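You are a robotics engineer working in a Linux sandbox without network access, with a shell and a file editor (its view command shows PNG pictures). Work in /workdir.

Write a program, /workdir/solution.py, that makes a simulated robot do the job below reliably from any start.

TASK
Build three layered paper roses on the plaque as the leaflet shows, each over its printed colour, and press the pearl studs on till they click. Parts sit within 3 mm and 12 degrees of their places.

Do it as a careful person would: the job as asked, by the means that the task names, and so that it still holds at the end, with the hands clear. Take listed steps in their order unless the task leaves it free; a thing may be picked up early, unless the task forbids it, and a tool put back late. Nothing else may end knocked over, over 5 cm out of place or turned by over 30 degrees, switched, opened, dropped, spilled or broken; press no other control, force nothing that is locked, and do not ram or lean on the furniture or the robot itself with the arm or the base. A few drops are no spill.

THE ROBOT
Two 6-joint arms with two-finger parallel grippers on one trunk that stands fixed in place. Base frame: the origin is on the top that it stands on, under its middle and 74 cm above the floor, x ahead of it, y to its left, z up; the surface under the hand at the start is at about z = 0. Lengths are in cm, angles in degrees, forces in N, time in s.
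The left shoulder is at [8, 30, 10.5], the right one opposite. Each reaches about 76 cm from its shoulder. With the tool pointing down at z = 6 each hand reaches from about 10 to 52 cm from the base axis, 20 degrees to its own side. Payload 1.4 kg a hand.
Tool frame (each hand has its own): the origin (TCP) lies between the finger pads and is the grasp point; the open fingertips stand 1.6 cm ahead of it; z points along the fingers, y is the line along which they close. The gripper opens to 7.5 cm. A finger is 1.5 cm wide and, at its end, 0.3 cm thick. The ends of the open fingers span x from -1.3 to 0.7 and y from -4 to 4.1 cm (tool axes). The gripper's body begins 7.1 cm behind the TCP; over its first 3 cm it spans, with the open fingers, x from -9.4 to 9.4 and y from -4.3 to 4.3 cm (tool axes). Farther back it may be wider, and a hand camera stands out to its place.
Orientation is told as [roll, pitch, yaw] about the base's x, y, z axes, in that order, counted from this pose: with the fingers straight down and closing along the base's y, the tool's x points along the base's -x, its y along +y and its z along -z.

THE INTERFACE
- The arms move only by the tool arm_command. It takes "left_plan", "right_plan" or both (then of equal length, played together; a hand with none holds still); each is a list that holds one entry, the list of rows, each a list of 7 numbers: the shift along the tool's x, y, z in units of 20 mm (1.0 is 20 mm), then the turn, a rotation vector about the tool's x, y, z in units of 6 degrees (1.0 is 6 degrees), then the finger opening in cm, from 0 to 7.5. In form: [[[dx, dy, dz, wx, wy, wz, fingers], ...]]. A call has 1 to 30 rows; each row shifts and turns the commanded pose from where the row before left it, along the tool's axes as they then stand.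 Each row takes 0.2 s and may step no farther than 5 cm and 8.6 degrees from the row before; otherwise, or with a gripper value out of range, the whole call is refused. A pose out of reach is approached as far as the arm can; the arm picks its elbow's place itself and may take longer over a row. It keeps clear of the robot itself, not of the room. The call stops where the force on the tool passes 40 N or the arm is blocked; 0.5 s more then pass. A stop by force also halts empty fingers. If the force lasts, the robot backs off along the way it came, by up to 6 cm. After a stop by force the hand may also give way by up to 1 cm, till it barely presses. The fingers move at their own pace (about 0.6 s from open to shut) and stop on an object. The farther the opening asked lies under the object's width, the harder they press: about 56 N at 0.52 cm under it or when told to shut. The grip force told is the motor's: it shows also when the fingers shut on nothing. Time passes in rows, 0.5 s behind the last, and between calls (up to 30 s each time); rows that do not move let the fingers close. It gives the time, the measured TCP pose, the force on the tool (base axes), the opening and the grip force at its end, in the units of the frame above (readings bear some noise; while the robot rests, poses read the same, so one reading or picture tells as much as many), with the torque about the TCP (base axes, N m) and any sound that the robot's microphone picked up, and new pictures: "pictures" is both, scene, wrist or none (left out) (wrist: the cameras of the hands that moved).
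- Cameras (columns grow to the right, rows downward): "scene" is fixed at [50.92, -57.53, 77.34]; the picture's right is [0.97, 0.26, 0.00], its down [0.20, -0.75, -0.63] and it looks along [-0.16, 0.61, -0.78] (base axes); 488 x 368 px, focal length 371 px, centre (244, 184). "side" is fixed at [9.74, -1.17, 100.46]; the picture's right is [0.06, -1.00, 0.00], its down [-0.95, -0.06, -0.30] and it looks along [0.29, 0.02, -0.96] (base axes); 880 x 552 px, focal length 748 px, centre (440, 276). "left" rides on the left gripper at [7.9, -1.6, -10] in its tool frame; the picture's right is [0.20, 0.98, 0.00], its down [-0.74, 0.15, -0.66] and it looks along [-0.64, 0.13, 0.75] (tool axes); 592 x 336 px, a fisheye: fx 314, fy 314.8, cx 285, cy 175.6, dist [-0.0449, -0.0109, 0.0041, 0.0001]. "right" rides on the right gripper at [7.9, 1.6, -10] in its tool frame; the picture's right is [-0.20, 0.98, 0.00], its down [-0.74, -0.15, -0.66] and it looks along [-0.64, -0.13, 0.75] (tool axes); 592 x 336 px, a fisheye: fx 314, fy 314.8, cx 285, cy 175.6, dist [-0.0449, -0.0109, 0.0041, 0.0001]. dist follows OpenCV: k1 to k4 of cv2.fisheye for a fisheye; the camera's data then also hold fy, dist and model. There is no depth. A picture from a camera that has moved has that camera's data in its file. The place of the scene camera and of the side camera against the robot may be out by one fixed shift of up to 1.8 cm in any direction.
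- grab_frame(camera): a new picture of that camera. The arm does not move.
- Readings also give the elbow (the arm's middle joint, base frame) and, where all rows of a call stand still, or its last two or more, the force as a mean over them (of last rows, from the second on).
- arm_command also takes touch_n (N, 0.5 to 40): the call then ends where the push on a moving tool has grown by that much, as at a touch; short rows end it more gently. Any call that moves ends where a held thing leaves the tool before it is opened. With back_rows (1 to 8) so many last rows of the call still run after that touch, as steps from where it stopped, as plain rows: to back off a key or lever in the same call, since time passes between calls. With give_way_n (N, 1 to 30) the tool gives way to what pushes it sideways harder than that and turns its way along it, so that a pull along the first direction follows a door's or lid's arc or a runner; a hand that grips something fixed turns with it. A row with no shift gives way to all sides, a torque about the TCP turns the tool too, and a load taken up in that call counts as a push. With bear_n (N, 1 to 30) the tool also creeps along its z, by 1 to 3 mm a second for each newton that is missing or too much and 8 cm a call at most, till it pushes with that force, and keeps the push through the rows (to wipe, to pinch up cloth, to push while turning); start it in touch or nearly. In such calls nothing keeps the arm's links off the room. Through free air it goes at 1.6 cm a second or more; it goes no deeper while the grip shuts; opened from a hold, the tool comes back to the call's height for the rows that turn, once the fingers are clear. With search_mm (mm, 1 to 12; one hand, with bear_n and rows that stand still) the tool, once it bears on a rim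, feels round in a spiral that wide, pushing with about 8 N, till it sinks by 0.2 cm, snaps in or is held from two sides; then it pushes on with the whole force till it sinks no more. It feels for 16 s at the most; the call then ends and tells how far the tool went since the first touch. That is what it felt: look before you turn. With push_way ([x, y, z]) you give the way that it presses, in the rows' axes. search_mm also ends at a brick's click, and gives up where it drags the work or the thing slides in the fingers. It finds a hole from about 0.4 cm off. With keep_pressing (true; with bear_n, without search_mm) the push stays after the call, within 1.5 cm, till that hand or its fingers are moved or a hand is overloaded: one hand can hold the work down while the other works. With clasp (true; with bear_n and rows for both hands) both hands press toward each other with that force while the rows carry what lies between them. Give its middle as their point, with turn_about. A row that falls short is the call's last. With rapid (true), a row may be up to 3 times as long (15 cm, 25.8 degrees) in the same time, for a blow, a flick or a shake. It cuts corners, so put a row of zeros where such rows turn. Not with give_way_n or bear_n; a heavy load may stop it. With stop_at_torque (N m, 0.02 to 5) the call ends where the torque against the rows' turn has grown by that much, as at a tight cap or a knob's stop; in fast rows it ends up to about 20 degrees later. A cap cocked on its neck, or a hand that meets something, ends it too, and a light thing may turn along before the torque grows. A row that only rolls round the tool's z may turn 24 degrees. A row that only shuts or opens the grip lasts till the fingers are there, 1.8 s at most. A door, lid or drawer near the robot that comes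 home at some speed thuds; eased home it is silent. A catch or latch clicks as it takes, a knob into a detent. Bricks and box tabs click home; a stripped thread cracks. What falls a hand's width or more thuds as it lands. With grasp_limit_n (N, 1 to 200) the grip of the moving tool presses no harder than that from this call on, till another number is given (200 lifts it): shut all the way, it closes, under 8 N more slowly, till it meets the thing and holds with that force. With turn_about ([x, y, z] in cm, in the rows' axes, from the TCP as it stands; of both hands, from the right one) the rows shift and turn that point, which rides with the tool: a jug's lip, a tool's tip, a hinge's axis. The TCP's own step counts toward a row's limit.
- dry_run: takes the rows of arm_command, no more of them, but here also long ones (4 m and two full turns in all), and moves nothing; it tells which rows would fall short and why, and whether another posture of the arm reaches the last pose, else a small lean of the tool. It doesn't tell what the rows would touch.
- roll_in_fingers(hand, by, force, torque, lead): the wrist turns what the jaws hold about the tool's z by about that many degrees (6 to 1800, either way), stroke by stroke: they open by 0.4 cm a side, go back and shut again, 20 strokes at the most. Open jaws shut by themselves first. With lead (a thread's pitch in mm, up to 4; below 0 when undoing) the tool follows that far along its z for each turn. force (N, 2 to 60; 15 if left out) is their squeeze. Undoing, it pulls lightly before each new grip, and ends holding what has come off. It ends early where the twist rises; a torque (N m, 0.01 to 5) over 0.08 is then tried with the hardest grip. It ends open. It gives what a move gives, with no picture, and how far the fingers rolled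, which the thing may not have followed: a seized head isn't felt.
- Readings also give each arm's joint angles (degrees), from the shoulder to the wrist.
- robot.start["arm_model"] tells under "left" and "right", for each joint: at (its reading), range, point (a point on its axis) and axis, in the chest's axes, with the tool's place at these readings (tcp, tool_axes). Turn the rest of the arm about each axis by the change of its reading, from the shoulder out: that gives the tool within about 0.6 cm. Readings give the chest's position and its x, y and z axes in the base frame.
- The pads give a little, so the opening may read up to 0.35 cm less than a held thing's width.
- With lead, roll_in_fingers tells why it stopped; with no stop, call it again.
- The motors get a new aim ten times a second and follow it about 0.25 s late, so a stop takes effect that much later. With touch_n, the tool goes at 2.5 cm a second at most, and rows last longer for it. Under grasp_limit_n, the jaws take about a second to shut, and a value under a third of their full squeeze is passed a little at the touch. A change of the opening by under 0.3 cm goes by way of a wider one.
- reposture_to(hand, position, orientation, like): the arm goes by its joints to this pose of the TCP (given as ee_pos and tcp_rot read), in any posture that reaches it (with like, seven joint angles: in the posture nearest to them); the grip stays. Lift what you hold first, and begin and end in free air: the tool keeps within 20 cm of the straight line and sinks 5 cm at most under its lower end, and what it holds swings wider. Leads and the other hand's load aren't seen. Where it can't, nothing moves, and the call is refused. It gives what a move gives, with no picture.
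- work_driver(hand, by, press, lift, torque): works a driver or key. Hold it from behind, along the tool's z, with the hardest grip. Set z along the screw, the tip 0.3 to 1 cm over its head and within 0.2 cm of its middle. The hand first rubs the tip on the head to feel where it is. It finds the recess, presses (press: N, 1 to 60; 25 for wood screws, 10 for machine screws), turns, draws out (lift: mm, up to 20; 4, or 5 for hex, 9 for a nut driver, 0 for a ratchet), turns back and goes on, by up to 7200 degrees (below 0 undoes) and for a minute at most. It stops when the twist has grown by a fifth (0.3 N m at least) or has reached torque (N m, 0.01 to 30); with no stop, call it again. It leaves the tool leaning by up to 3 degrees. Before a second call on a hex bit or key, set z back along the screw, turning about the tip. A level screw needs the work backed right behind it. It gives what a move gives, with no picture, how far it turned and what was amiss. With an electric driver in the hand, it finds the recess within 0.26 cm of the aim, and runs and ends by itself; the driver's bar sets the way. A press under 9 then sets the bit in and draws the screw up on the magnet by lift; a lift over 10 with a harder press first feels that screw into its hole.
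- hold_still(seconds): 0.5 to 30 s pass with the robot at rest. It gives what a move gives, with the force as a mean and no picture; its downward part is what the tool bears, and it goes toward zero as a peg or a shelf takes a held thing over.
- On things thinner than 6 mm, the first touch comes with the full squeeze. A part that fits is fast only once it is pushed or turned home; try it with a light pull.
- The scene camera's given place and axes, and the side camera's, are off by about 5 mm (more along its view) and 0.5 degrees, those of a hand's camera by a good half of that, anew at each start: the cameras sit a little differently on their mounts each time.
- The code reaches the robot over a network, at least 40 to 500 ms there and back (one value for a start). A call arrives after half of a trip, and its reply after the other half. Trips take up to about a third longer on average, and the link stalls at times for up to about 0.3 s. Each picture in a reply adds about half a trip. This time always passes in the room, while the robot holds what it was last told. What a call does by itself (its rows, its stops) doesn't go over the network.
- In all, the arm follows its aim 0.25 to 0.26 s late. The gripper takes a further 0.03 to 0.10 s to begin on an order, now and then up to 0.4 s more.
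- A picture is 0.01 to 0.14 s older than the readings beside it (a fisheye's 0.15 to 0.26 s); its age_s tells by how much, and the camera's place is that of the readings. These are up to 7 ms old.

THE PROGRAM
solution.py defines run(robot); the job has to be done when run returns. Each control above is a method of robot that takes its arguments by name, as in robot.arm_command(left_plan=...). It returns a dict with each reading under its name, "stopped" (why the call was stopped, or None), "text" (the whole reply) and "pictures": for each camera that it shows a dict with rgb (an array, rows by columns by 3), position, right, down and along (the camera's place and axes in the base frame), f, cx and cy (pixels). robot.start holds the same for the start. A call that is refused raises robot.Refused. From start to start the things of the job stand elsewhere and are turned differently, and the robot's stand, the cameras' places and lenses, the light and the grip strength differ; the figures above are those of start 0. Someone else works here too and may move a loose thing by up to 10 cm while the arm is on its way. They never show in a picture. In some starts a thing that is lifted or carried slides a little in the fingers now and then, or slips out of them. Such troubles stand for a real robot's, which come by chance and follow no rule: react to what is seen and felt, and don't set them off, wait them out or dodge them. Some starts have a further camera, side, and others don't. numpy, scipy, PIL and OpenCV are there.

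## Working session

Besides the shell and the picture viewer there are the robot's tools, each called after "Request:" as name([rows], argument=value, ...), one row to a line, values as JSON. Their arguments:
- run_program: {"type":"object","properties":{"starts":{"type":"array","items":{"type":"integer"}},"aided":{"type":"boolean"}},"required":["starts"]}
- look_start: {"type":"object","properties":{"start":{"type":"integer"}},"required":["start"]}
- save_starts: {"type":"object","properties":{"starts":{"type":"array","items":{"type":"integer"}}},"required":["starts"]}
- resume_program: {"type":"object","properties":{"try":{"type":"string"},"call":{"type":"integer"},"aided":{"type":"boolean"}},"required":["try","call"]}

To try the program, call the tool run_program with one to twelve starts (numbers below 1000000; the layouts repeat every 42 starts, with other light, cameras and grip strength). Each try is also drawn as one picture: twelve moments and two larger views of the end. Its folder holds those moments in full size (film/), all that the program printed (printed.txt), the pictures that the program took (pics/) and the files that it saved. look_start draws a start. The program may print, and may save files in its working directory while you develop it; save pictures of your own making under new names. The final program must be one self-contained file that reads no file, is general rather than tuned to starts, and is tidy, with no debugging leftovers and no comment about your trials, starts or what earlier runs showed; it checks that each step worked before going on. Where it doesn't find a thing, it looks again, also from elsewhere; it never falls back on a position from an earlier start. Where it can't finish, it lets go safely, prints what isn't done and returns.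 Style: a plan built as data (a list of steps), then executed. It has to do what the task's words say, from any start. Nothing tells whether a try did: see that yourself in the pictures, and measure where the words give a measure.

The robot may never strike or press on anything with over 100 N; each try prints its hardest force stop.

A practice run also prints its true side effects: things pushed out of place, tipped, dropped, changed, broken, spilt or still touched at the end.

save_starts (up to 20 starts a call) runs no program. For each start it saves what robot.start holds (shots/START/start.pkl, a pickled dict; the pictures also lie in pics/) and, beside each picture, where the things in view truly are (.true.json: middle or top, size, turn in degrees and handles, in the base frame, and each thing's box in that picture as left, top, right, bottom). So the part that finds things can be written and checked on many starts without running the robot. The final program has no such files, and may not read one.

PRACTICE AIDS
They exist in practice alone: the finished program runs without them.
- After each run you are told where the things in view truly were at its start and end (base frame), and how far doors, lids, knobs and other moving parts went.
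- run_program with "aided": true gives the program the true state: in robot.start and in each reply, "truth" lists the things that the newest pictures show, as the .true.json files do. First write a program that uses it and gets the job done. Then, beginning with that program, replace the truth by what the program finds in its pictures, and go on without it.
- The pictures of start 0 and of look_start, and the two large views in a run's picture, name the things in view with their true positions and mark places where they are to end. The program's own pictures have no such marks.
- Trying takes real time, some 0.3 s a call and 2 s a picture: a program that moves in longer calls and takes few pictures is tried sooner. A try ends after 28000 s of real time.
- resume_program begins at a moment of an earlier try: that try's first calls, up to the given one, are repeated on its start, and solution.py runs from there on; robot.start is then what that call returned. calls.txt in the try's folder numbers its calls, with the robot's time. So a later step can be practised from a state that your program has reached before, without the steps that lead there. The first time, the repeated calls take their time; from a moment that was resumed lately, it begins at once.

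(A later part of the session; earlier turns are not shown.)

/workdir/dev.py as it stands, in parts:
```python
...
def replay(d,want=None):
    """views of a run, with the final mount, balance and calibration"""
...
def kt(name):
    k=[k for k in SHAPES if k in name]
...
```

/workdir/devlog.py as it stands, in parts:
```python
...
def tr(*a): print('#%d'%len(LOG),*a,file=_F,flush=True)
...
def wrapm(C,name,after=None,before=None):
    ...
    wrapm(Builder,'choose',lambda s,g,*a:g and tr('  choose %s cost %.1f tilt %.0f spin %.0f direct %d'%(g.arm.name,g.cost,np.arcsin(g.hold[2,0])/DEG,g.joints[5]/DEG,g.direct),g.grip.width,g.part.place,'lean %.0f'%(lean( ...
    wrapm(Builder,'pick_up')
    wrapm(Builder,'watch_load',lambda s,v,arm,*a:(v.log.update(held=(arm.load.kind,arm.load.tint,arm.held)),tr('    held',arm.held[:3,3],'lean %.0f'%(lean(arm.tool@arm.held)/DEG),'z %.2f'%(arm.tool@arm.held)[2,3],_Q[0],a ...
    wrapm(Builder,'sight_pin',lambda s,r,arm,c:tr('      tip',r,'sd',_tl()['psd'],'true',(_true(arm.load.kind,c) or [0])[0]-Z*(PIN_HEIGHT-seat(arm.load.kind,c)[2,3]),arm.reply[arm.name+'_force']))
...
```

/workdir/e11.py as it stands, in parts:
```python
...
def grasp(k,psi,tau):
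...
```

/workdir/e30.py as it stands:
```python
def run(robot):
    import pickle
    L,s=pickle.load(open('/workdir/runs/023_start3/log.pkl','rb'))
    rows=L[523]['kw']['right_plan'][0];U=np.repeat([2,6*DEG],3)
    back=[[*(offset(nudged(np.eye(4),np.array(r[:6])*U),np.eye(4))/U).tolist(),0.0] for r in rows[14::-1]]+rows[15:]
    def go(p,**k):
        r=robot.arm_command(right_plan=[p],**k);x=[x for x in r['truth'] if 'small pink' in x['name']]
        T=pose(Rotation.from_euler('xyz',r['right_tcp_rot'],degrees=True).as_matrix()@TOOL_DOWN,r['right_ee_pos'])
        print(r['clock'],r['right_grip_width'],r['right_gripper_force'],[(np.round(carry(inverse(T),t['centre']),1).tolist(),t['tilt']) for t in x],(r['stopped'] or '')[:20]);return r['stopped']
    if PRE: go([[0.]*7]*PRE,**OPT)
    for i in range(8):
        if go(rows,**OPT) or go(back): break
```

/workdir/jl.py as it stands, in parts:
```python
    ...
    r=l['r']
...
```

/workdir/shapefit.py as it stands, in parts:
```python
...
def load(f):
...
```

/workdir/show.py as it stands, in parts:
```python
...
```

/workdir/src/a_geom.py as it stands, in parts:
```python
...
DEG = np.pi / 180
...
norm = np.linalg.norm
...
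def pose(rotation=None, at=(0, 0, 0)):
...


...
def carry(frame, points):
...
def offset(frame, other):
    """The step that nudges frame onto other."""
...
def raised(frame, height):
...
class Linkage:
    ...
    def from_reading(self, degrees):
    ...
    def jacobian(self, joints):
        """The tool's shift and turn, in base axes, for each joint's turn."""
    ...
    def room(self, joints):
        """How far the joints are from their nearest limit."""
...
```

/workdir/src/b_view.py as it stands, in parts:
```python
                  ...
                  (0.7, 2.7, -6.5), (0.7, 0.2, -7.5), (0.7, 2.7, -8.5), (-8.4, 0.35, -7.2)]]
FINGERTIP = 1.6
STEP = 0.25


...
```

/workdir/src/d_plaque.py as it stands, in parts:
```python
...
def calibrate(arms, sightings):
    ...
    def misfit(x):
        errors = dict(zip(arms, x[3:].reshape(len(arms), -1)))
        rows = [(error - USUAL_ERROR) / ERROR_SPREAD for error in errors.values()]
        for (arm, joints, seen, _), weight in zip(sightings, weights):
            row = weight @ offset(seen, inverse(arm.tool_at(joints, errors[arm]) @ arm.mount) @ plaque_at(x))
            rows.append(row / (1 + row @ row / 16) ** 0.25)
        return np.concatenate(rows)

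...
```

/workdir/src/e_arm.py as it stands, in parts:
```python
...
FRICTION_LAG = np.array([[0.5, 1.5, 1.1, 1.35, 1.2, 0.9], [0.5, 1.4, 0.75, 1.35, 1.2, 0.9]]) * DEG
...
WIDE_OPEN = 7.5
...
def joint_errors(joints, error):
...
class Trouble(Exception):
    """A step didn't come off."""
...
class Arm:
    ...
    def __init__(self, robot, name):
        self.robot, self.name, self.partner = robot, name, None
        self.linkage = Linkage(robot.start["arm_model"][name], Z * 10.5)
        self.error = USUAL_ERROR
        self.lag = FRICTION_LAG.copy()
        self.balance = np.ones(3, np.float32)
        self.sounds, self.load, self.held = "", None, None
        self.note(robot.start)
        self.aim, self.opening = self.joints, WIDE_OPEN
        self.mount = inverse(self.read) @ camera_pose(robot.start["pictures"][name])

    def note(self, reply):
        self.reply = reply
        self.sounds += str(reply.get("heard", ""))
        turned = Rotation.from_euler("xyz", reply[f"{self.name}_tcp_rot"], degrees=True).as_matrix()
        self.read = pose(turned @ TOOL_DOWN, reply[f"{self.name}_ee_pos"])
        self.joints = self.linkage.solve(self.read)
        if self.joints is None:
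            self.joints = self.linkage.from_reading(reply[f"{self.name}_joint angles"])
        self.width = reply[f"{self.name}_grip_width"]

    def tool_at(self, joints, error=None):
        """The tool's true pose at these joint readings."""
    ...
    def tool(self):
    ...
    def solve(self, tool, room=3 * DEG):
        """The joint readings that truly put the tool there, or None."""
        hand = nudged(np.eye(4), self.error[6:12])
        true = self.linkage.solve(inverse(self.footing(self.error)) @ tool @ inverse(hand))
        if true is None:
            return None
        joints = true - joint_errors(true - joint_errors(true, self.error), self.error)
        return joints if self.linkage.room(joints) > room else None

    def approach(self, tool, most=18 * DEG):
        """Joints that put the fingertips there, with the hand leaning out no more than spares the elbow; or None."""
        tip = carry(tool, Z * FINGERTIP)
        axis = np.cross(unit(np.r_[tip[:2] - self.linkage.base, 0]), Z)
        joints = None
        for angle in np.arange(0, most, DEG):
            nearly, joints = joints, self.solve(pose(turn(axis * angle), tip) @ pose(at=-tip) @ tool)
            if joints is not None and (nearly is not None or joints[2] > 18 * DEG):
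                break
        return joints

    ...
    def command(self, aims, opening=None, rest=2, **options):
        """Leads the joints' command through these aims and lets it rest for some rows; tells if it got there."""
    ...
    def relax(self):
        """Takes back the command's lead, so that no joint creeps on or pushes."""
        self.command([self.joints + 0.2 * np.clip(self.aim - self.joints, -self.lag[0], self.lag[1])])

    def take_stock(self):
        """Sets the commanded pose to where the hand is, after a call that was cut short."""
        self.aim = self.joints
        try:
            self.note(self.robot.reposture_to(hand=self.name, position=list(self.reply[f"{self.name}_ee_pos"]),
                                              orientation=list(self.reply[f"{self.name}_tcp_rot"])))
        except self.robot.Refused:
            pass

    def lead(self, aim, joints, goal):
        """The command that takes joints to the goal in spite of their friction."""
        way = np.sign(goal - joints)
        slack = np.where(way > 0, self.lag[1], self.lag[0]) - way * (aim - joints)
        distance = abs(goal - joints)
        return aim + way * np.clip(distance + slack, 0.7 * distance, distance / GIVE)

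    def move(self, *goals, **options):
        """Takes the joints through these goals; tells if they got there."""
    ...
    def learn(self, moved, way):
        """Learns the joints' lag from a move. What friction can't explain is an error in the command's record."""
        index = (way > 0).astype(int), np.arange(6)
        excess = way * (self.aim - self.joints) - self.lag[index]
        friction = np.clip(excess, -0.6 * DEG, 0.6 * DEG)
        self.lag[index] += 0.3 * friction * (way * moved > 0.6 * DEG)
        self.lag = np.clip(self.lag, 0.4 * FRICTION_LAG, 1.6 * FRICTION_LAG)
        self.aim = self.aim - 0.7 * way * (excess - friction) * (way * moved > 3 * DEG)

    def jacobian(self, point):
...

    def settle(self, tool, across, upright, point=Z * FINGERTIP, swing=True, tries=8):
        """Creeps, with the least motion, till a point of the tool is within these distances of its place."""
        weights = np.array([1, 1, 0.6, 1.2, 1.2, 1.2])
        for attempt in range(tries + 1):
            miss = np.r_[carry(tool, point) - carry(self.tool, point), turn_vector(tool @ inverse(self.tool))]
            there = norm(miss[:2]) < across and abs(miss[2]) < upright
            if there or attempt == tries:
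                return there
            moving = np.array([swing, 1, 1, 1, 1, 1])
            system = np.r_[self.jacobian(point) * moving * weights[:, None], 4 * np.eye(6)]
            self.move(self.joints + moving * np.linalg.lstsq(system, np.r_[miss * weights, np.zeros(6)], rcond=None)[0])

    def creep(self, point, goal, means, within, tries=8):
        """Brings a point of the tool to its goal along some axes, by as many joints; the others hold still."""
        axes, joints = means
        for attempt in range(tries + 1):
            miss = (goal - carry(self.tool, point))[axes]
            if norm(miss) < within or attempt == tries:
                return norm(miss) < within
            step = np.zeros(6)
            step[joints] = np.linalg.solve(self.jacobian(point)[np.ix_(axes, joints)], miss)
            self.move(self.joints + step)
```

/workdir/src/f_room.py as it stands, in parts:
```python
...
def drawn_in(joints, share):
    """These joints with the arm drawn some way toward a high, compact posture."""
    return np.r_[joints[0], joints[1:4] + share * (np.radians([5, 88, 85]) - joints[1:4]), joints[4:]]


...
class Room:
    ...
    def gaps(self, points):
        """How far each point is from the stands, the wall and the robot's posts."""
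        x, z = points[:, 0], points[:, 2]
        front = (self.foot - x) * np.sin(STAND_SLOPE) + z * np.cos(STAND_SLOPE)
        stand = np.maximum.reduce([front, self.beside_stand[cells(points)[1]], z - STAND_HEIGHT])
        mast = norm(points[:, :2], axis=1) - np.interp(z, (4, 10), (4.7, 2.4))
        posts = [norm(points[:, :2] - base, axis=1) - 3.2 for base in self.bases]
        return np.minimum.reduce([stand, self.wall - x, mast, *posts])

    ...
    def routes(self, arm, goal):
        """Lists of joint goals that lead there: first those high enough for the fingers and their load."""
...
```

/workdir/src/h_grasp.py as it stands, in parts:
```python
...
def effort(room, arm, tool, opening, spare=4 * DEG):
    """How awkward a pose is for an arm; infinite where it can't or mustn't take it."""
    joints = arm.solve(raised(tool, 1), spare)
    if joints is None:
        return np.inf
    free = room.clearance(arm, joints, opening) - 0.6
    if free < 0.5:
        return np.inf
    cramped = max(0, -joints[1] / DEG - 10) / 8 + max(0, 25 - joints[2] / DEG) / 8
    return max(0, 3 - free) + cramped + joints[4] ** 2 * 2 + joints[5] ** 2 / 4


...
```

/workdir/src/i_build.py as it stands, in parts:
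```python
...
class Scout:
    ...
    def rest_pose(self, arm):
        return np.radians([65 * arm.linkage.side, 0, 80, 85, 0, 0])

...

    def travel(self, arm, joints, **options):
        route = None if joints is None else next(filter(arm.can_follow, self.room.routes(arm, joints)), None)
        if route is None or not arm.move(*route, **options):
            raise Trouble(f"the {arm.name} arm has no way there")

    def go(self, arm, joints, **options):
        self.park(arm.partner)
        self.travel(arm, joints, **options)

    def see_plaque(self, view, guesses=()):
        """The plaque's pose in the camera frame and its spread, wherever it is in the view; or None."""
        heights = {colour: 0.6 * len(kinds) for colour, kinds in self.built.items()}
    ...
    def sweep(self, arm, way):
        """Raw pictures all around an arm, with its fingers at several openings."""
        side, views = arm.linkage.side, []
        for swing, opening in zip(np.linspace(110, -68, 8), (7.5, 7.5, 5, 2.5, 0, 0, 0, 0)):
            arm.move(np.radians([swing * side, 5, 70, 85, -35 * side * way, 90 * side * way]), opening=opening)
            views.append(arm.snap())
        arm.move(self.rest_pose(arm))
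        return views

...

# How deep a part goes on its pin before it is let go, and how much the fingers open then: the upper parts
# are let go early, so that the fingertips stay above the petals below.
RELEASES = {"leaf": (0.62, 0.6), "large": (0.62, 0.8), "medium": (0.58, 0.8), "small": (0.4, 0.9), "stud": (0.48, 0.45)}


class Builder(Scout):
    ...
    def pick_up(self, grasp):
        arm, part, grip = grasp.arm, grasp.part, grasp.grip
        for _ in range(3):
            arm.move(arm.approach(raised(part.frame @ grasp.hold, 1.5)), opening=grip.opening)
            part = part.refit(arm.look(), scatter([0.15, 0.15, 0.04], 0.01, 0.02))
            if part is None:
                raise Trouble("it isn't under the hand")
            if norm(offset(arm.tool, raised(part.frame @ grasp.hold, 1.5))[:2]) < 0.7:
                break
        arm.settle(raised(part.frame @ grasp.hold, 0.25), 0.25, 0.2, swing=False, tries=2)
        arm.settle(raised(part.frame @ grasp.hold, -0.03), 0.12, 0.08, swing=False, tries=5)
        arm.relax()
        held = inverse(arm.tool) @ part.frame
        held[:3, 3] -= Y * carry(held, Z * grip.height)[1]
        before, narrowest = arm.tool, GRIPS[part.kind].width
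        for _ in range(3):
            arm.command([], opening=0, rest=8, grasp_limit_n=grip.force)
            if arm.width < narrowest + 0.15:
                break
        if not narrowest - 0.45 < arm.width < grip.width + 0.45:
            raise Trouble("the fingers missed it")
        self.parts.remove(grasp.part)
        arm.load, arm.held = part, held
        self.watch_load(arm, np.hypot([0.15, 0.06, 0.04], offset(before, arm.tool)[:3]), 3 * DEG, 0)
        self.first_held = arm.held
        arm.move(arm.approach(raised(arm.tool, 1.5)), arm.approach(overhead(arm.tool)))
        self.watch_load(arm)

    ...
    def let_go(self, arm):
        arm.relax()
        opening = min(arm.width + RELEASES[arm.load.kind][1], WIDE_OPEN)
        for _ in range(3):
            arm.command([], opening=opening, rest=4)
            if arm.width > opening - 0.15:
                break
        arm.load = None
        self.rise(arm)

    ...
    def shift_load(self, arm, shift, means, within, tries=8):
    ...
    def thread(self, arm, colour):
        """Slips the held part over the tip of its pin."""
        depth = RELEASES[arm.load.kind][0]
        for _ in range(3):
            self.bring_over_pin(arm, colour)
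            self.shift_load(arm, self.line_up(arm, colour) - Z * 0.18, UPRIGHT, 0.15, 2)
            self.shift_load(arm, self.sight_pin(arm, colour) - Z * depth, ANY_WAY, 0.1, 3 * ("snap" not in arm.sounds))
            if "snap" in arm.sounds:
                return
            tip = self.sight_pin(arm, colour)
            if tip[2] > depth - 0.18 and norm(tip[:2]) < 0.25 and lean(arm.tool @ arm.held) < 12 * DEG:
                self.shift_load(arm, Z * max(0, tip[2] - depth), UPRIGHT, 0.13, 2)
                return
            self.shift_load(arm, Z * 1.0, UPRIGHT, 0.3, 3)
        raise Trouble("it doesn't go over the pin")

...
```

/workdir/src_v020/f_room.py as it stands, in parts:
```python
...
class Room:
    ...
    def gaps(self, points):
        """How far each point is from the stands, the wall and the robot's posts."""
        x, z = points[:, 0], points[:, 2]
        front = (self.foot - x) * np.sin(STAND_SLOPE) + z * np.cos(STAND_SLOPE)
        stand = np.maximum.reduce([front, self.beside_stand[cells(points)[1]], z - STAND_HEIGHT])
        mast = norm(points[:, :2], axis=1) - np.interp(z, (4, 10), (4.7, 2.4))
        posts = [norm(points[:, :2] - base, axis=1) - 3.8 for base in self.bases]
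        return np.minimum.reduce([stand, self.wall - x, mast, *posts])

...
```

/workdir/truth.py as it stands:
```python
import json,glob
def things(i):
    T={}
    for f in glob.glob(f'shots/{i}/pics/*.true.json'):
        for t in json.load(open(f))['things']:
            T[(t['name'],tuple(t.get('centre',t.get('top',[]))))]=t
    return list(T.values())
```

```bash
cd /workdir && cp -r src src_v023 && python - <<'E'
import re
def sub(f,a,b,n=1):
    s=open(f).read();assert s.count(a)>=1,(f,a);open(f,'w').write(s.replace(a,b) if n==0 else s.replace(a,b,n))
f='src/e_arm.py'
sub(f,"""        self.aim, self.opening = self.joints, WIDE_OPEN
""","""        self.aim, self.first_joints, self.opening = self.joints, self.joints, WIDE_OPEN
""")
sub(f,"""        if true is None:
            return None
        joints = true - joint_errors(true - joint_errors(true, self.error), self.error)
        return joints if self.linkage.room(joints) > room else None
""","""        plain = self.linkage.solve(tool)
        if true is None or plain is None:
            return None
        joints = true - joint_errors(true - joint_errors(true, self.error), self.error)
        return joints if min(self.linkage.room(joints), self.linkage.room(plain) - DEG) > room else None
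""")
sub(f,'''        """Learns the joints' lag from a move. What friction can't explain is an error in the command's record."""
        index = (way > 0).astype(int), np.arange(6)
        excess = way * (self.aim - self.joints) - self.lag[index]
        friction = np.clip(excess, -0.6 * DEG, 0.6 * DEG)
        self.lag[index] += 0.3 * friction * (way * moved > 0.6 * DEG)
        self.lag = np.clip(self.lag, 0.4 * FRICTION_LAG, 1.6 * FRICTION_LAG)
        self.aim = self.aim - 0.7 * way * (excess - friction) * (way * moved > 3 * DEG)
''','''        """Learns the joints' lag from a move."""
        index = (way > 0).astype(int), np.arange(6)
        excess = np.clip(way * (self.aim - self.joints) - self.lag[index], -0.6 * DEG, 0.6 * DEG)
        self.lag[index] += 0.3 * excess * (way * moved > 0.6 * DEG)
        self.lag = np.clip(self.lag, 0.4 * FRICTION_LAG, 1.6 * FRICTION_LAG)
''')
sub(f,'''        """Sets the commanded pose to where the hand is, after a call that was cut short."""
        self.aim = self.joints
        try:
            self.note(self.robot.reposture_to(hand=self.name, position=list(self.reply[f"{self.name}_ee_pos"]),
                                              orientation=list(self.reply[f"{self.name}_tcp_rot"])))
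''','''        """Sets the commanded pose to where the hand is."""
        self.aim = self.joints
        at, turned, like = (list(self.reply[f"{self.name}_{key}"]) for key in ("ee_pos", "tcp_rot", "joint angles"))
        try:
            self.note(self.robot.reposture_to(hand=self.name, position=at, orientation=turned, like=like))
''')
f='src/d_plaque.py'
sub(f,"""        for (arm, joints, seen, _), weight in zip(sightings, weights):
""","""        rows += [(arm.tool_at(arm.first_joints, error) - arm.linkage.tool(arm.first_joints))[:3, 3] / [0.3, 0.3, 0.15]
                 for arm, error in errors.items()]
        for (arm, joints, seen, _), weight in zip(sightings, weights):
""")
sub('src/f_room.py',"[5, 88, 85]","[5, 88, 80]")
f='src/i_build.py'
sub(f,"0, 80, 85, 0, 0]","0, 85, 80, 0, 0]")
sub(f,"5, 70, 85,","5, 73, 82,",0)
E
grep -n "reposture" runs/023_start19/trace.txt | head -5; grep -c reposture runs/023*/calls.txt; sed -n 1,60p runs/023_start19/trace.txt | cut -c1-170 | tail -5; grep -n "no way\|MOUNT" runs/023_start19/trace.txt | head -20
```

```text
runs/023_start1/calls.txt:3
runs/023_start12/calls.txt:0
runs/023_start19/calls.txt:0
runs/023_start20/calls.txt:3
runs/023_start3/calls.txt:4
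runs/023_start36/calls.txt:1
#180 MOUNT large pink
#181   choose left cost 0.3 tilt 0 spin 58 direct 1 5.6 [ 36.97  44.44   0.40] lean 0
#185   choose left cost 0.3 tilt 0 spin 58 direct 1 5.6 [ 36.94  44.46   0.38] lean 0
#192     held [ 0.01 -0.08  2.57] lean 1 z 0.32 0.98 5.54
#194     held [ 0.01 -0.08  2.57] lean 1 z 5.99 0.98 5.54
2:#57 MOUNT leaf pink
20:#99 MOUNT leaf yellow
38:#144 MOUNT leaf purple
56:#180 MOUNT large pink
80:#223 MOUNT large yellow
106:#295 MOUNT large purple
126:#336 MOUNT medium pink
150:#410 MOUNT medium yellow
168:#452 MOUNT medium purple
182:#496   !! travel the right arm has no way there
188:#500   !! travel the right arm has no way there
194:#504   !! travel the right arm has no way there
200:#508   !! travel the right arm has no way there
206:#512   !! travel the right arm has no way there
212:#516   !! travel the right arm has no way there
218:#520   !! travel the right arm has no way there
224:#524   !! travel the right arm has no way there
230:#528   !! travel the right arm has no way there
236:#532   !! travel the right arm has no way there
242:#536   !! travel the right arm has no way there
```

```bash
cd /workdir && grep -B1 -A1 reposture runs/023_start3/calls.txt | cut -c1-100; python - <<'E'
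from dev import *
L,s=pickle.load(open('runs/023_start3/log.pkl','rb'))
for i,l in enumerate(L):
    if l['call']=='reposture_to':
        n=l['kw']['hand'];p=[x for x in L[:i] if n+'_ee_pos' in x['r']][-1]['r']
        print(i,np.subtract(l['r'][n+'_joint angles'],p[n+'_joint angles']),l['r']['text'][:150].replace('\n','|'))
E
python jl.py 023_start19 452-495 | cut -c1-210
```

```text
524 713.8 s arm_command
525 714.7 s reposture_to
526 715.1 s dry_run
--
1320 1720.8 s arm_command
1321 1721.7 s reposture_to
1322 1723.3 s arm_command
--
1382 1831.2 s arm_command
1383 1832.1 s reposture_to
1384 1832.4 s dry_run
--
1628 2283.8 s arm_command
1629 2284.6 s reposture_to
1630 2286.1 s arm_command
524 [-0.2 -0.4  0.   0.3  0.1 -0.1 -0.9] clock: 714.7|left_ee_pos: [16.46, 54.09, 23.71]|left_tcp_rot: [2.1, -15.9, 64.4]|left_force: [0.0, -0.1, -0.5]|left_wrist_torque: [0.0, -0.01, -0.01]|
1320 [ 0.   0.   0.   0.  -0.1  0.   0.1] clock: 1721.7|left_ee_pos: [16.44, 54.11, 23.7]|left_tcp_rot: [2.2, -15.9, 64.4]|left_force: [0.0, 0.4, -0.5]|left_wrist_torque: [-0.01, 0.0, -0.01]|l
1382 [0.  0.  0.  0.  0.  0.  0.1] clock: 1832.1|left_ee_pos: [14.61, -26.72, 15.99]|left_tcp_rot: [-52.3, 0.0, -37.2]|left_force: [0.3, 0.1, 0.5]|left_wrist_torque: [0.0, -0.01, -0.01]
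1628 [-0.1  0.1  0.   0.   0.   0.   0. ] clock: 2284.6|left_ee_pos: [17.57, 54.82, 22.84]|left_tcp_rot: [0.3, -14.8, 65.1]|left_force: [-0.9, 0.0, -0.7]|left_wrist_torque: [-0.01, 0.01, -0.01
454 15 tip [ 16.2  55.7  20.8] dcmd [ 76.1 -25.6  -1.6   6.5   0.6  11.1] dj [ 76.3 -25.9  -1.3   5.9   1.0  10.1] lead [-0.1 -1.0 -1.7  1.5 -0.5  1.1]
457 28 tip [57.6 -3.3  6.7] dcmd [ 92.3  61.0 -54.8 -27.2   4.2   6.7] dj [ 92.5  58.5 -51.5 -27.0   4.4   5.8] lead [-0.5  1.4 -1.7  0.1  1.1  0.9]
460 5 tip [58.6 -3.9  1.2] dcmd [-1.1  3.4  4.8 -5.3  2.2  4.2] dj [-1.4  5.1  2.1 -4.1  2.4  4.5] lead [-0.2 -0.3  1.0 -1.1  0.8  0.6]
462 3 tip [58.4 -3.9  0.3] dcmd [ 0.0  1.3  0.0  0.2  0.6 -0.2] dj [ 0.0  0.4  1.2 -0.8  0.1 -0.0] lead [-0.2  0.6 -0.2 -0.2  1.3  0.5]
463 3 tip [58.3 -3.8  0.6] dcmd [-0.0 -3.0 -0.2  1.6  0.2 -0.1] dj [-0.0 -0.3 -0.1  0.4  0.6  0.0] lead [-0.2 -2.0 -0.3  1.0  0.9  0.4]
464 3 tip [58.7 -3.7  2.2] dcmd [-0.0 -0.1 -0.8 -0.8 -1.5  0.3] dj [-0.0 -1.0 -1.0  0.0 -0.1  0.0] lead [-0.2 -1.1 -0.1  0.2 -0.5  0.6]
465 4 tip [58.0 -4.0  0.4] dcmd [ 0.0  2.8  0.2  0.5  0.3  0.0] dj [ 0.1  1.1  1.1  0.5 -0.0  0.0] lead [-0.2  0.6 -1.1  0.2 -0.2  0.7]
466 3 tip [59.0 -3.6  2.3] dcmd [-0.0 -1.3 -1.1 -1.4 -0.8  0.1] dj [-0.1 -1.4 -0.7 -1.4 -0.1  0.0] lead [-0.2  0.7 -1.5  0.2 -0.8  0.7]
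467 3 tip [59.0 -3.5  2.5] dcmd [-0.0 -1.1  0.5 -0.2  0.8 -0.7] dj [-0.0  0.3 -0.8  0.5  0.2  0.0] lead [-0.2 -0.6 -0.2 -0.5 -0.2 -0.0]
468 8 tip [59.1 -3.5  2.5] dcmd [ 0.0  0.0  0.0  0.0  0.0  0.0] dj [-0.0 -0.2  0.3 -0.2 -0.0 -0.1] lead [-0.1 -0.5 -0.5 -0.2 -0.2  0.0]
469 4 tip [58.7 -3.7  3.6] dcmd [-0.0 -2.4  0.3  1.8  0.0  0.0] dj [ 0.0 -1.1 -0.4  1.5 -0.1  0.1] lead [-0.1 -1.8  0.2  0.0 -0.1 -0.1]
470 4 tip [58.8 -3.8  7.8] dcmd [-0.3 -2.9 -3.7  3.1  0.4 -0.0] dj [-0.1 -2.7 -3.6  2.9  0.1 -0.0] lead [-0.3 -2.1  0.1  0.3  0.2 -0.0]
473 28 tip [58.9 -4.4  8.1] dcmd [ 11.7   6.8  -2.7  15.2 -29.4 101.3] dj [ 11.1   2.7  -0.2  14.2 -28.3 100.6] lead [ 0.3  2.1 -2.4  1.3 -0.9  0.7]
476 9 tip [49.2 -5.3 17.0] dcmd [ 10.3 -21.7  21.9   2.5 -15.6 -38.0] dj [ 10.5 -17.3  16.6   5.5 -15.2 -36.0] lead [ 0.2 -2.3  2.9 -1.7 -1.3 -1.2]
479 29 tip [47.2 -2.6 15.0] dcmd [ -18.2  -33.4   53.9  -49.5   36.9 -179.3] dj [ -17.5  -34.0   55.3  -49.8   34.7 -179.5] lead [-0.5 -1.7  1.5 -1.5  0.9 -1.0]
483 21 tip [57.7 -3.8  7.0] dcmd [-15.4  56.7 -72.1  45.7  33.8  -3.9] dj [-15.6  53.2 -69.1  43.5  33.6  -4.3] lead [-0.3  1.9 -1.6  0.7  1.2 -0.6]
486 30 tip [ 44.1 -10.4  13.2] dcmd [ 26.8 -31.2  29.5   3.7 -56.6 146.3] dj [ 26.4 -27.4  26.6   5.7 -53.9 143.5] lead [ 0.1 -2.0  1.2 -1.3 -1.5  2.2]
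487 12 tip [49.1 -5.7 16.8] dcmd [  6.9   8.3  -8.2  -4.3 -14.3  38.1] dj [  6.6   4.6  -5.9  -4.5 -14.8  39.8] lead [ 0.5  1.8 -1.1 -1.1 -1.0  0.5]
491 19 tip [58.2 -4.6  6.0] dcmd [ -18.5   19.0  -24.8   -9.2   22.7 -110.0] dj [ -18.0   21.2  -26.4   -9.4   21.1 -108.4] lead [-0.0 -0.5  0.6 -0.9  0.6 -1.1]
```

```bash
cd /workdir && cat > t34.py <<'E'
from dev import *
np.set_printoptions(precision=1,suppress=True,linewidth=220,floatmode='fixed',sign=' ')
A,V,LOG=replay('runs/023_start19',lambda n:0);a=A['right'];print(a.linkage.base,a.linkage.crook/DEG,a.linkage.limits/DEG)
for i in (20,100,300,457,460,466,476,479,491):
    r=[l['r'] for l in LOG[:i] if 'left_ee_pos' in l['r']][-1];a.note(r);p=a.linkage.solve(a.tool)
    q=a.linkage.from_reading(r['right_joint angles'])
    sh=a.linkage.solve(pose(at=[1.9,-.1,0])@a.read)
    print(i,a.joints/DEG,q/DEG,None if p is None else p/DEG,None if sh is None else sh/DEG)
E
python t34.py
```

```text
[  6.0 -30.0] -13.76988096130865 [[-148.0  -88.0    2.0  -88.0  -88.0 -118.0]
 [ 173.0  118.0  175.0   88.0   88.0  118.0]]
20 [-110.0    6.0   69.8   84.6   35.1  -90.1] [-110.0    5.8   70.0   84.5   35.0  -90.2] [-109.2    6.4   71.7   87.3   35.5  -90.3] [-106.4    4.1   72.2   81.8   33.8  -94.2]
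100 [-65.2  -1.1  81.4  84.7  -0.0   1.4] [-65.2  -1.1  81.4  84.7  -0.0   1.3] [-65.1  -0.1  81.8  88.4   1.3   2.3] [-61.7   1.0  79.3  84.7  -0.9  -2.0]
300 [-65.3  -1.6  81.7  85.1  -0.3   1.0] [-65.3  -1.6  81.6  85.2  -0.4   0.9] [-65.2  -0.6  82.1  88.8   1.0   1.9] [-61.7   0.4  79.7  85.1  -1.3  -2.5]
457 [ 27.2  58.0  28.8  58.0   4.4   6.3] [ 27.2  58.1  28.6  58.1   4.3   6.3] [ 26.6  60.7  25.4  64.0   4.6   8.4] None
460 [ 25.9  63.0  30.9  53.9   6.8  10.8] [ 25.8  63.0  31.0  53.8   6.8  10.8] [ 25.2  66.3  26.4  60.5   7.0  12.9] None
466 [ 25.8  61.8  31.4  52.7   7.2  10.9] [ 25.8  61.8  31.4  52.7   7.3  11.0] [ 25.2  64.8  27.2  59.1   7.5  13.0] None
476 [ 47.2  43.6  43.4  77.0 -36.1  75.5] [ 47.2  43.4  43.6  76.9 -36.1  75.5] [ 46.4  45.2  41.9  81.9 -36.4  77.6] [ 45.4  48.8  34.0  79.9 -35.6  77.6]
479 [  29.7    9.6   98.7   27.3   -1.4 -104.0] [  29.7    9.6   98.6   27.3   -1.3 -104.0] [  29.3   10.7   98.3   30.9   -1.8 -102.1] [  28.2   13.1   94.4   28.0   -0.3 -102.9]
491 [ 29.0  61.2  23.9  62.6 -15.4 -33.4] [ 29.1  61.1  24.2  62.5 -15.4 -33.4] [ 28.6  63.7  21.1  67.8 -15.4 -31.4] None
```

```bash
cd /workdir && cat > ed.py <<'E'
def sub(f,a,b,n=1):
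    f=f if '.' in f else [x for x in __import__('glob').glob('src/'+f+'_*.py')][0]
    s=open(f).read();assert s.count(a)>=1,(f,a)
    assert n==0 or s.count(a)==1,(f,a,'many')
    open(f,'w').write(s.replace(a,b))
E
python - <<'E'
from ed import sub
sub('e','''        self.lag = FRICTION_LAG.copy()
''','''        self.lag, self.bias = FRICTION_LAG.copy(), 0
''')
sub('e','''        self.command([self.joints + 0.2 * np.clip(self.aim - self.joints, -self.lag[0], self.lag[1])])
''','''        slack = self.joints + self.bias
        self.command([slack + 0.2 * np.clip(self.aim - slack, -self.lag[0], self.lag[1])])
''')
sub('e','''        self.aim = self.joints
        at,''','''        self.aim, self.bias = self.joints, 0
        at,''')
sub('e',"- way * (aim - joints)\n","- way * (aim - self.bias - joints)\n")
sub('e','''        """Learns the joints' lag from a move."""
        index = (way > 0).astype(int), np.arange(6)
        excess = np.clip(way * (self.aim - self.joints) - self.lag[index], -0.6 * DEG, 0.6 * DEG)
        self.lag[index] += 0.3 * excess * (way * moved > 0.6 * DEG)
        self.lag = np.clip(self.lag, 0.4 * FRICTION_LAG, 1.6 * FRICTION_LAG)
''','''        """Learns the joints' lag from a move. What friction can't explain is a bias of the command in this posture."""
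        index = (way > 0).astype(int), np.arange(6)
        excess = way * (self.aim - self.bias - self.joints) - self.lag[index]
        friction = np.clip(excess, -0.5 * DEG, 0.5 * DEG)
        self.lag[index] += 0.3 * friction * (way * moved > 0.6 * DEG) * (self.joints[2] > 40 * DEG)
        self.lag = np.clip(self.lag, 0.4 * FRICTION_LAG, 1.6 * FRICTION_LAG)
        self.bias = self.bias + 0.7 * way * (excess - friction) * (way * moved > 1.5 * DEG)
''')
sub('e','''    def creep(self, point, goal, means, within, tries=8):
        """Brings a point of the tool to its goal along some axes, by as many joints; the others hold still."""
        axes, joints = means
        for attempt in range(tries + 1):
            miss = (goal - carry(self.tool, point))[axes]
''','''    def creep(self, point, goal, means, within, tries=8, under=0):
        """Brings a point of the tool to its goal, or up to so far under it, along some axes and by as many joints."""
        axes, joints = means
        for attempt in range(tries + 1):
            miss = goal - carry(self.tool, point)
            miss = (miss - Z * np.clip(miss[2], 0, under))[axes]
''')
sub('e',"joints[2] > 18 * DEG","joints[2] > 28 * DEG")
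sub('e','''    def settle(self, tool, across, upright, point=Z * FINGERTIP, swing=True, tries=8):''','''    def settle(self, tool, across, upright, point, tries):''')
sub('e','''            moving = np.array([swing, 1, 1, 1, 1, 1])
            system = np.r_[self.jacobian(point) * moving * weights[:, None], 4 * np.eye(6)]
            self.move(self.joints + moving * np.linalg.lstsq(system, np.r_[miss * weights, np.zeros(6)], rcond=None)[0])
''','''            system = np.r_[self.jacobian(point) * weights[:, None], 4 * np.eye(6)]
            self.move(self.joints + np.linalg.lstsq(system, np.r_[miss * weights, np.zeros(6)], rcond=None)[0])
''')
sub('h',"max(0, 25 - joints[2] / DEG) / 8","max(0, 44 - joints[2] / DEG) / 5")
sub('i','''            if norm(offset(arm.tool, raised(part.frame @ grasp.hold, 1.5))[:2]) < 0.7:
                break
        arm.settle(raised(part.frame @ grasp.hold, 0.25), 0.25, 0.2, swing=False, tries=2)
        arm.settle(raised(part.frame @ grasp.hold, -0.03), 0.12, 0.08, swing=False, tries=5)
        arm.relax()
''','''            goal = carry(part.frame @ grasp.hold, TIP)
            if norm((goal - carry(arm.tool, TIP))[:2]) < 0.6:
                break
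        arm.creep(TIP, goal + Z * 0.4, ANY_WAY, 0.25, 2, 0.7)
        arm.creep(TIP, goal - Z * 0.03, ANY_WAY, 0.12, 4, 0.2)
        arm.relax()
        if norm(goal - carry(arm.tool, TIP)) > 0.5:
            raise Trouble("the fingers don't get down to it")
''')
sub('i','''    def travel(self, arm, joints, **options):
        route = None if joints is None else next(filter(arm.can_follow, self.room.routes(arm, joints)), None)
        if route is None or not arm.move(*route, **options):
            raise Trouble(f"the {arm.name} arm has no way there")
''','''    def travel(self, arm, joints, **options):
        """Takes an arm to these joints; where it finds no way, it draws in and tries once more."""
        for _ in range(0 if joints is None else 2):
            arm.take_stock()
            route = next(filter(arm.can_follow, self.room.routes(arm, joints)), None)
            if route is None:
                arm.move(drawn_in(arm.joints, 1))
            elif arm.move(*route, **options):
                return
        raise Trouble(f"the {arm.name} arm has no way there")
''')
sub('b',"FINGERTIP = 1.6\n","FINGERTIP = 1.6\nTIP = Z * FINGERTIP\n")
for f in 'ei': sub(f,"Z * FINGERTIP","TIP",0)
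sub('i','''                self.shift_load(arm, Z * max(0, tip[2] - depth), UPRIGHT, 0.13, 2)
''','''                self.shift_load(arm, Z * max(0, tip[2] - deepest), UPRIGHT, 0.1, 2)
''')
sub('i','''        depth = RELEASES[arm.load.kind][0]
''','''        depth, deepest, _ = RELEASES[arm.load.kind]
''')
sub('i','''RELEASES[arm.load.kind][1]''','''RELEASES[arm.load.kind][2]''')
sub('i','''# How deep a part goes on its pin before it is let go, and how much the fingers open then: the upper parts
# are let go early, so that the fingertips stay above the petals below.
RELEASES = {"leaf": (0.62, 0.6), "large": (0.62, 0.8), "medium": (0.58, 0.8), "small": (0.4, 0.9), "stud": (0.48, 0.45)}
''','''# How deep a part goes on its pin before it is let go, how deep at most, and how much the fingers open then:
# the upper parts are let go early, so that the fingertips stay above the petals below.
RELEASES = {"leaf": (0.85, 2, 0.6), "large": (0.7, 1.6, 0.8), "medium": (0.62, 0.85, 0.8), "small": (0.42, 0.5, 0.9),
            "stud": (0.48, 0.55, 0.45)}
''')
sub('f',"- 3.2 for base","- 3.8 for base")
sub('devlog.py',"    wrapm(Builder,'pick_up')\n","    wrapm(Builder,'pick_up');wrapm(Arm,'creep',lambda s,r,p,g,m,*a:len(a)==3 and tr('    down',g-carry(s.tool,p),round(s.joints[2]/DEG)))\n")
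E
grep -n "RELEASES" src/*.py; python t11.py 0 & python t11.py 1; wait
```

```text
src/i_build.py:163:RELEASES = {"leaf": (0.85, 2, 0.6), "large": (0.7, 1.6, 0.8), "medium": (0.62, 0.85, 0.8), "small": (0.42, 0.5, 0.9),
src/i_build.py:274:        opening = min(arm.width + RELEASES[arm.load.kind][2], WIDE_OPEN)
src/i_build.py:366:        depth, deepest, _ = RELEASES[arm.load.kind]
12 le* r57 t-36 w4.5 c12 n9
36 sm* r8 t-36 w3.1 c9 n3
40 17 10.952476501464844
1 le* r9 t22 w2.9 c9 n9
9 le* r9 t10 w2.9 c9 n8
19 la* r61 t-42 w5.6 c10 n4
42 18 11.968973159790039
```

```bash
cd /workdir && cat > t35.py <<'E'
from dev import *
from truth import things
for i in range(40):
    TH=things(i)
    for t in TH:
        k,_=kt(t['name'])
        if not k: continue
        c=np.array(t['centre']);r=min(norm(c[:2]-b) for b in ((6,30),(6,-30)));m=norm(c[:2])
        if r<15 or m<13 or t['tilt']>10: print(i,t['name'],c,'yaw',t['yaw'],'tilt',t['tilt'],'r %.1f m %.1f'%(r,m))
    n=sum(1 for t in TH if kt(t['name'])[0])
    if n!=15: print(i,'count',n)
E
python t35.py; grep -n "choose\|!!" runs/023_start1/trace.txt | sed -n 5,30p | cut -c1-200
```

```text
0 large purple petal layer [20.2 35.1  1. ] yaw 148.0 tilt 12 r 15.1 m 40.5
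1 paper leaf pair [15.4 31.1  0.4] yaw 124.0 tilt 0 r 9.5 m 34.7
1 small pink petal layer [ 12.  -19.1   0.6] yaw -49.0 tilt 0 r 12.4 m 22.6
1 large purple petal layer [12.3 21.3  0.8] yaw 109.0 tilt 0 r 10.7 m 24.6
3 paper leaf pair [19.5 31.1  0.4] yaw -55.0 tilt 0 r 13.5 m 36.7
4 small pink petal layer [ 17.9 -36.5   0.6] yaw 107.0 tilt 0 r 13.6 m 40.7
4 paper leaf pair [ 15.2 -23.    0.4] yaw 152.0 tilt 0 r 11.6 m 27.6
4 large purple petal layer [49.7 12.6  0.9] yaw 24.0 tilt 11 r 47.0 m 51.3
5 large purple petal layer [16.7 25.   0.8] yaw 36.0 tilt 0 r 11.8 m 30.1
6 paper leaf pair [17.5 31.9  0.4] yaw -64.0 tilt 0 r 11.7 m 36.4
6 small yellow petal layer [ 8.8 -0.7  0.6] yaw -30.0 tilt 0 r 29.4 m 8.8
7 small pink petal layer [ 17.  -22.1   0.6] yaw 39.0 tilt 0 r 13.5 m 27.9
7 small yellow petal layer [ 20.5 -31.    0.6] yaw 132.0 tilt 0 r 14.5 m 37.2
8 small pink petal layer [ 20.2 -33.9   0.6] yaw -55.0 tilt 0 r 14.7 m 39.5
8 medium yellow petal layer [ 8.8 -5.1  0.8] yaw -39.0 tilt 0 r 25.1 m 10.2
9 paper leaf pair [14.  34.8  0.4] yaw -96.0 tilt 0 r 9.3 m 37.5
9 medium pink petal layer [10.2 -5.8  0.8] yaw 105.0 tilt 0 r 24.6 m 11.7
10 paper leaf pair [ 3.1 12.1  0.4] yaw 130.0 tilt 0 r 18.1 m 12.5
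10 medium pink petal layer [ 49.2 -40.    0.9] yaw -141.0 tilt 13 r 44.3 m 63.4
10 medium yellow petal layer [ 13.5 -38.3   0.8] yaw -2.0 tilt 0 r 11.2 m 40.6
10 small purple petal layer [ 14.6 -21.7   0.6] yaw 120.0 tilt 0 r 12.0 m 26.2
10 pearl stud [  5.8 -15.5   0.7] yaw 116.0 tilt 0 r 14.5 m 16.5
12 medium yellow petal layer [ 6.4 -9.3  0.8] yaw 174.0 tilt 0 r 20.7 m 11.3
12 large purple petal layer [32.8 52.4  1. ] yaw -168.0 tilt 11 r 34.9 m 61.8
13 small pink petal layer [  9.4 -42.2   0.6] yaw -1.0 tilt 0 r 12.7 m 43.2
13 small yellow petal layer [ 13.  -20.3   0.6] yaw 2.0 tilt 0 r 12.0 m 24.1
13 pearl stud [ 16.4 -31.9   0.7] yaw -83.0 tilt 0 r 10.6 m 35.9
14 small yellow petal layer [ 10.6 -42.5   0.6] yaw -96.0 tilt 0 r 13.3 m 43.8
15 paper leaf pair [ 9.4 -1.1  0.4] yaw 132.0 tilt 0 r 29.1 m 9.5
15 count 14
16 paper leaf pair [9.5 8.4 0.4] yaw 102.0 tilt 0 r 21.9 m 12.7
16 medium yellow petal layer [ 13.  -22.1   0.8] yaw -158.0 tilt 0 r 10.6 m 25.6
16 large purple petal layer [18.3 35.4  0.8] yaw -127.0 tilt 0 r 13.4 m 39.9
17 large pink petal layer [17.9 32.2  0.8] yaw -162.0 tilt 0 r 12.1 m 36.8
17 paper leaf pair [14.9 18.4  0.4] yaw 61.0 tilt 0 r 14.6 m 23.7
18 medium pink petal layer [11.9  0.7  0.8] yaw 51.0 tilt 0 r 29.9 m 11.9
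18 large yellow petal layer [24.8 29.4  1. ] yaw -170.0 tilt 11 r 18.8 m 38.5
19 medium pink petal layer [ 37.7 -11.    0.9] yaw 17.0 tilt 12 r 37.0 m 39.3
20 count 14
21 large pink petal layer [17.5 24.6  0.8] yaw 61.0 tilt 0 r 12.7 m 30.2
21 medium purple petal layer [ 12.9 -21.9   0.8] yaw -144.0 tilt 0 r 10.6 m 25.4
22 pearl stud [ 12.7 -20.9   0.7] yaw 87.0 tilt 0 r 11.3 m 24.5
22 count 14
23 medium pink petal layer [10.5 -1.8  0.8] yaw -23.0 tilt 0 r 28.6 m 10.7
23 medium yellow petal layer [ 16.  -11.4   0.9] yaw 34.0 tilt 11 r 21.1 m 19.6
26 paper leaf pair [18.4 21.9  0.4] yaw 68.0 tilt 0 r 14.8 m 28.6
26 large yellow petal layer [54.8 21.6  1. ] yaw -70.0 tilt 13 r 49.5 m 58.9
26 small yellow petal layer [ 15.7 -27.4   0.6] yaw 155.0 tilt 0 r 10.0 m 31.6
28 large pink petal layer [ 9.6 -8.6  0.8] yaw 23.0 tilt 0 r 21.7 m 12.9
28 small pink petal layer [ 10.7 -41.    0.6] yaw -166.0 tilt 0 r 12.0 m 42.4
29 large purple petal layer [19.8 26.3  0.8] yaw -78.0 tilt 0 r 14.3 m 32.9
30 pearl stud [ 53.5 -26.7   0.8] yaw 36.0 tilt 151 r 47.6 m 59.8
31 large pink petal layer [ 9.7 15.9  0.8] yaw -4.0 tilt 0 r 14.6 m 18.6
31 large yellow petal layer [54.8 34.3  1. ] yaw 87.0 tilt 12 r 49.0 m 64.6
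31 medium purple petal layer [ 7.6 -7.1  0.8] yaw 42.0 tilt 0 r 23.0 m 10.4
32 medium yellow petal layer [ 50.6 -61.1   0.9] yaw 100.0 tilt 11 r 54.4 m 79.3
33 large yellow petal layer [52.4 41.6  1. ] yaw -146.0 tilt 12 r 47.8 m 66.9
34 medium pink petal layer [ 16.7 -49.4   0.9] yaw -111.0 tilt 13 r 22.2 m 52.1
35 paper leaf pair [13.1 36.9  0.4] yaw -73.0 tilt 0 r 9.9 m 39.2
36 large pink petal layer [15.7 28.9  1.3] yaw -179.0 tilt 4 r 9.8 m 32.9
36 small pink petal layer [ 13.1 -25.5   0.6] yaw -169.0 tilt 0 r 8.4 m 28.7
36 large purple petal layer [18.6 37.6  1.3] yaw -160.0 tilt 6 r 14.7 m 41.9
36 pearl stud [ 18.9 -22.6   1.1] yaw 35.0 tilt 0 r 14.9 m 29.5
37 large pink petal layer [17.8 32.6  0.8] yaw 43.0 tilt 0 r 12.1 m 37.1
38 large purple petal layer [ 7.7 10.2  0.8] yaw 57.0 tilt 0 r 19.9 m 12.8
38 medium purple petal layer [ 17.9 -22.2   0.8] yaw 115.0 tilt 0 r 14.2 m 28.5
39 large purple petal layer [14.  41.4  1. ] yaw 140.0 tilt 11 r 13.9 m 43.7
55:#152   choose left cost 25.0 tilt 32 spin 25 direct 0 4.5 [ 15.26  30.90   0.00] lean 0
57:#155   !! move the left arm stopped in row 17 (left hand): the arm was blocked (arm near the robot's body); the commanded pose is now the measured one
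76:#174   choose left cost 25.0 tilt 32 spin 25 direct 0 4.5 [ 15.26  30.90   0.00] lean 0
78:#177   !! travel the left arm has no way there
98:#197   choose left cost 26.2 tilt 32 spin 19 direct 0 5.9 [ 15.26  30.90   0.00] lean 0
121:#225   choose left cost 27.0 tilt 32 spin 21 direct 0 5.9 [ 15.17  31.14   0.02] lean 1
139:#246   choose left cost 25.8 tilt 32 spin 19 direct 0 5.9 [ 15.24  31.09   0.03] lean 1
140:#257   !! pick_up the fingers missed it
142:#260   !! move it slipped out of the fingers
162:#280   choose left cost 24.6 tilt 22 spin 32 direct 0 4.5 [ 15.24  31.09   0.03] lean 1
164:#282   !! move the left arm stopped in row 3 (left hand): the arm was blocked (arm near the robot's body); the commanded pose is now the measured one
185:#303   choose left cost 25.8 tilt 32 spin 19 direct 0 5.9 [ 15.24  31.09   0.03] lean 1
254:#513   !! mount it didn't get on its pin
256:#517   choose left cost 0.0 tilt 0 spin -9 direct 1 5.6 [ 28.65  22.66   0.40] lean 1
257:#521   choose left cost 0.0 tilt 0 spin -9 direct 1 5.6 [ 28.64  22.68   0.38] lean 1
274:#555   choose left cost 1.5 tilt -10 spin -3 direct 1 5.6 [ 53.36  31.51   0.00] lean 0
275:#559   choose left cost 1.5 tilt -10 spin -4 direct 1 5.6 [53.44 31.66 -0.06] lean 1
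294:#598   !! mount the part below it is missing
296:#601   choose right cost 9.2 tilt 10 spin -23 direct 1 4.3 [ 20.88 -17.50   0.41] lean 3
297:#605   choose right cost 8.5 tilt 0 spin -41 direct 1 4.3 [ 20.80 -17.43   0.40] lean 3
318:#650   choose right cost 0.0 tilt 0 spin -10 direct 1 4.3 [ 31.21 -23.42   0.40] lean 0
319:#654   choose right cost 0.0 tilt 0 spin -11 direct 1 4.3 [ 31.41 -23.66   0.40] lean 0
340:#693   !! mount the part below it is missing
342:#694   choose right cost 2.0 tilt 10 spin -36 direct 1 3.1 [ 12.11 -19.06  -0.00] lean 0
343:#698   choose right cost 1.8 tilt 10 spin -37 direct 1 3.1 [ 12.07 -19.05  -0.00] lean 0
364:#741   choose right cost 0.0 tilt 0 spin 10 direct 1 3.1 [ 39.77 -28.23   0.40] lean 0
```

```bash
cd /workdir && rm -f tmp/m.png && python show.py 023_start1 148-160 243-262 && python -c "
from PIL import Image;print(Image.open('tmp/m.png').size)"
```

```text
(1764, 294)
```

View /workdir/tmp/m.png

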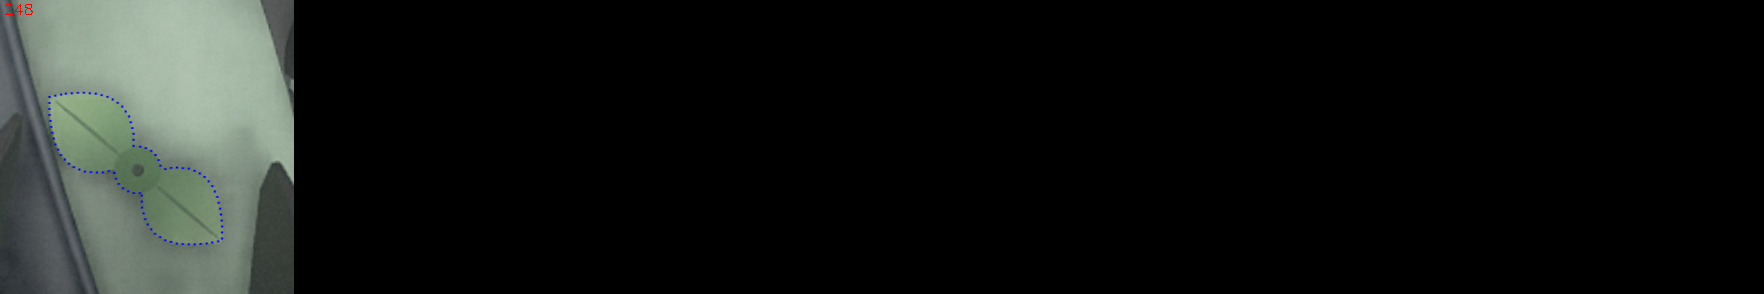

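```bash
cd /workdir && cat src/*.py devlog.py > solution.py && python -c "import solution"
```

```text
(no output)
```

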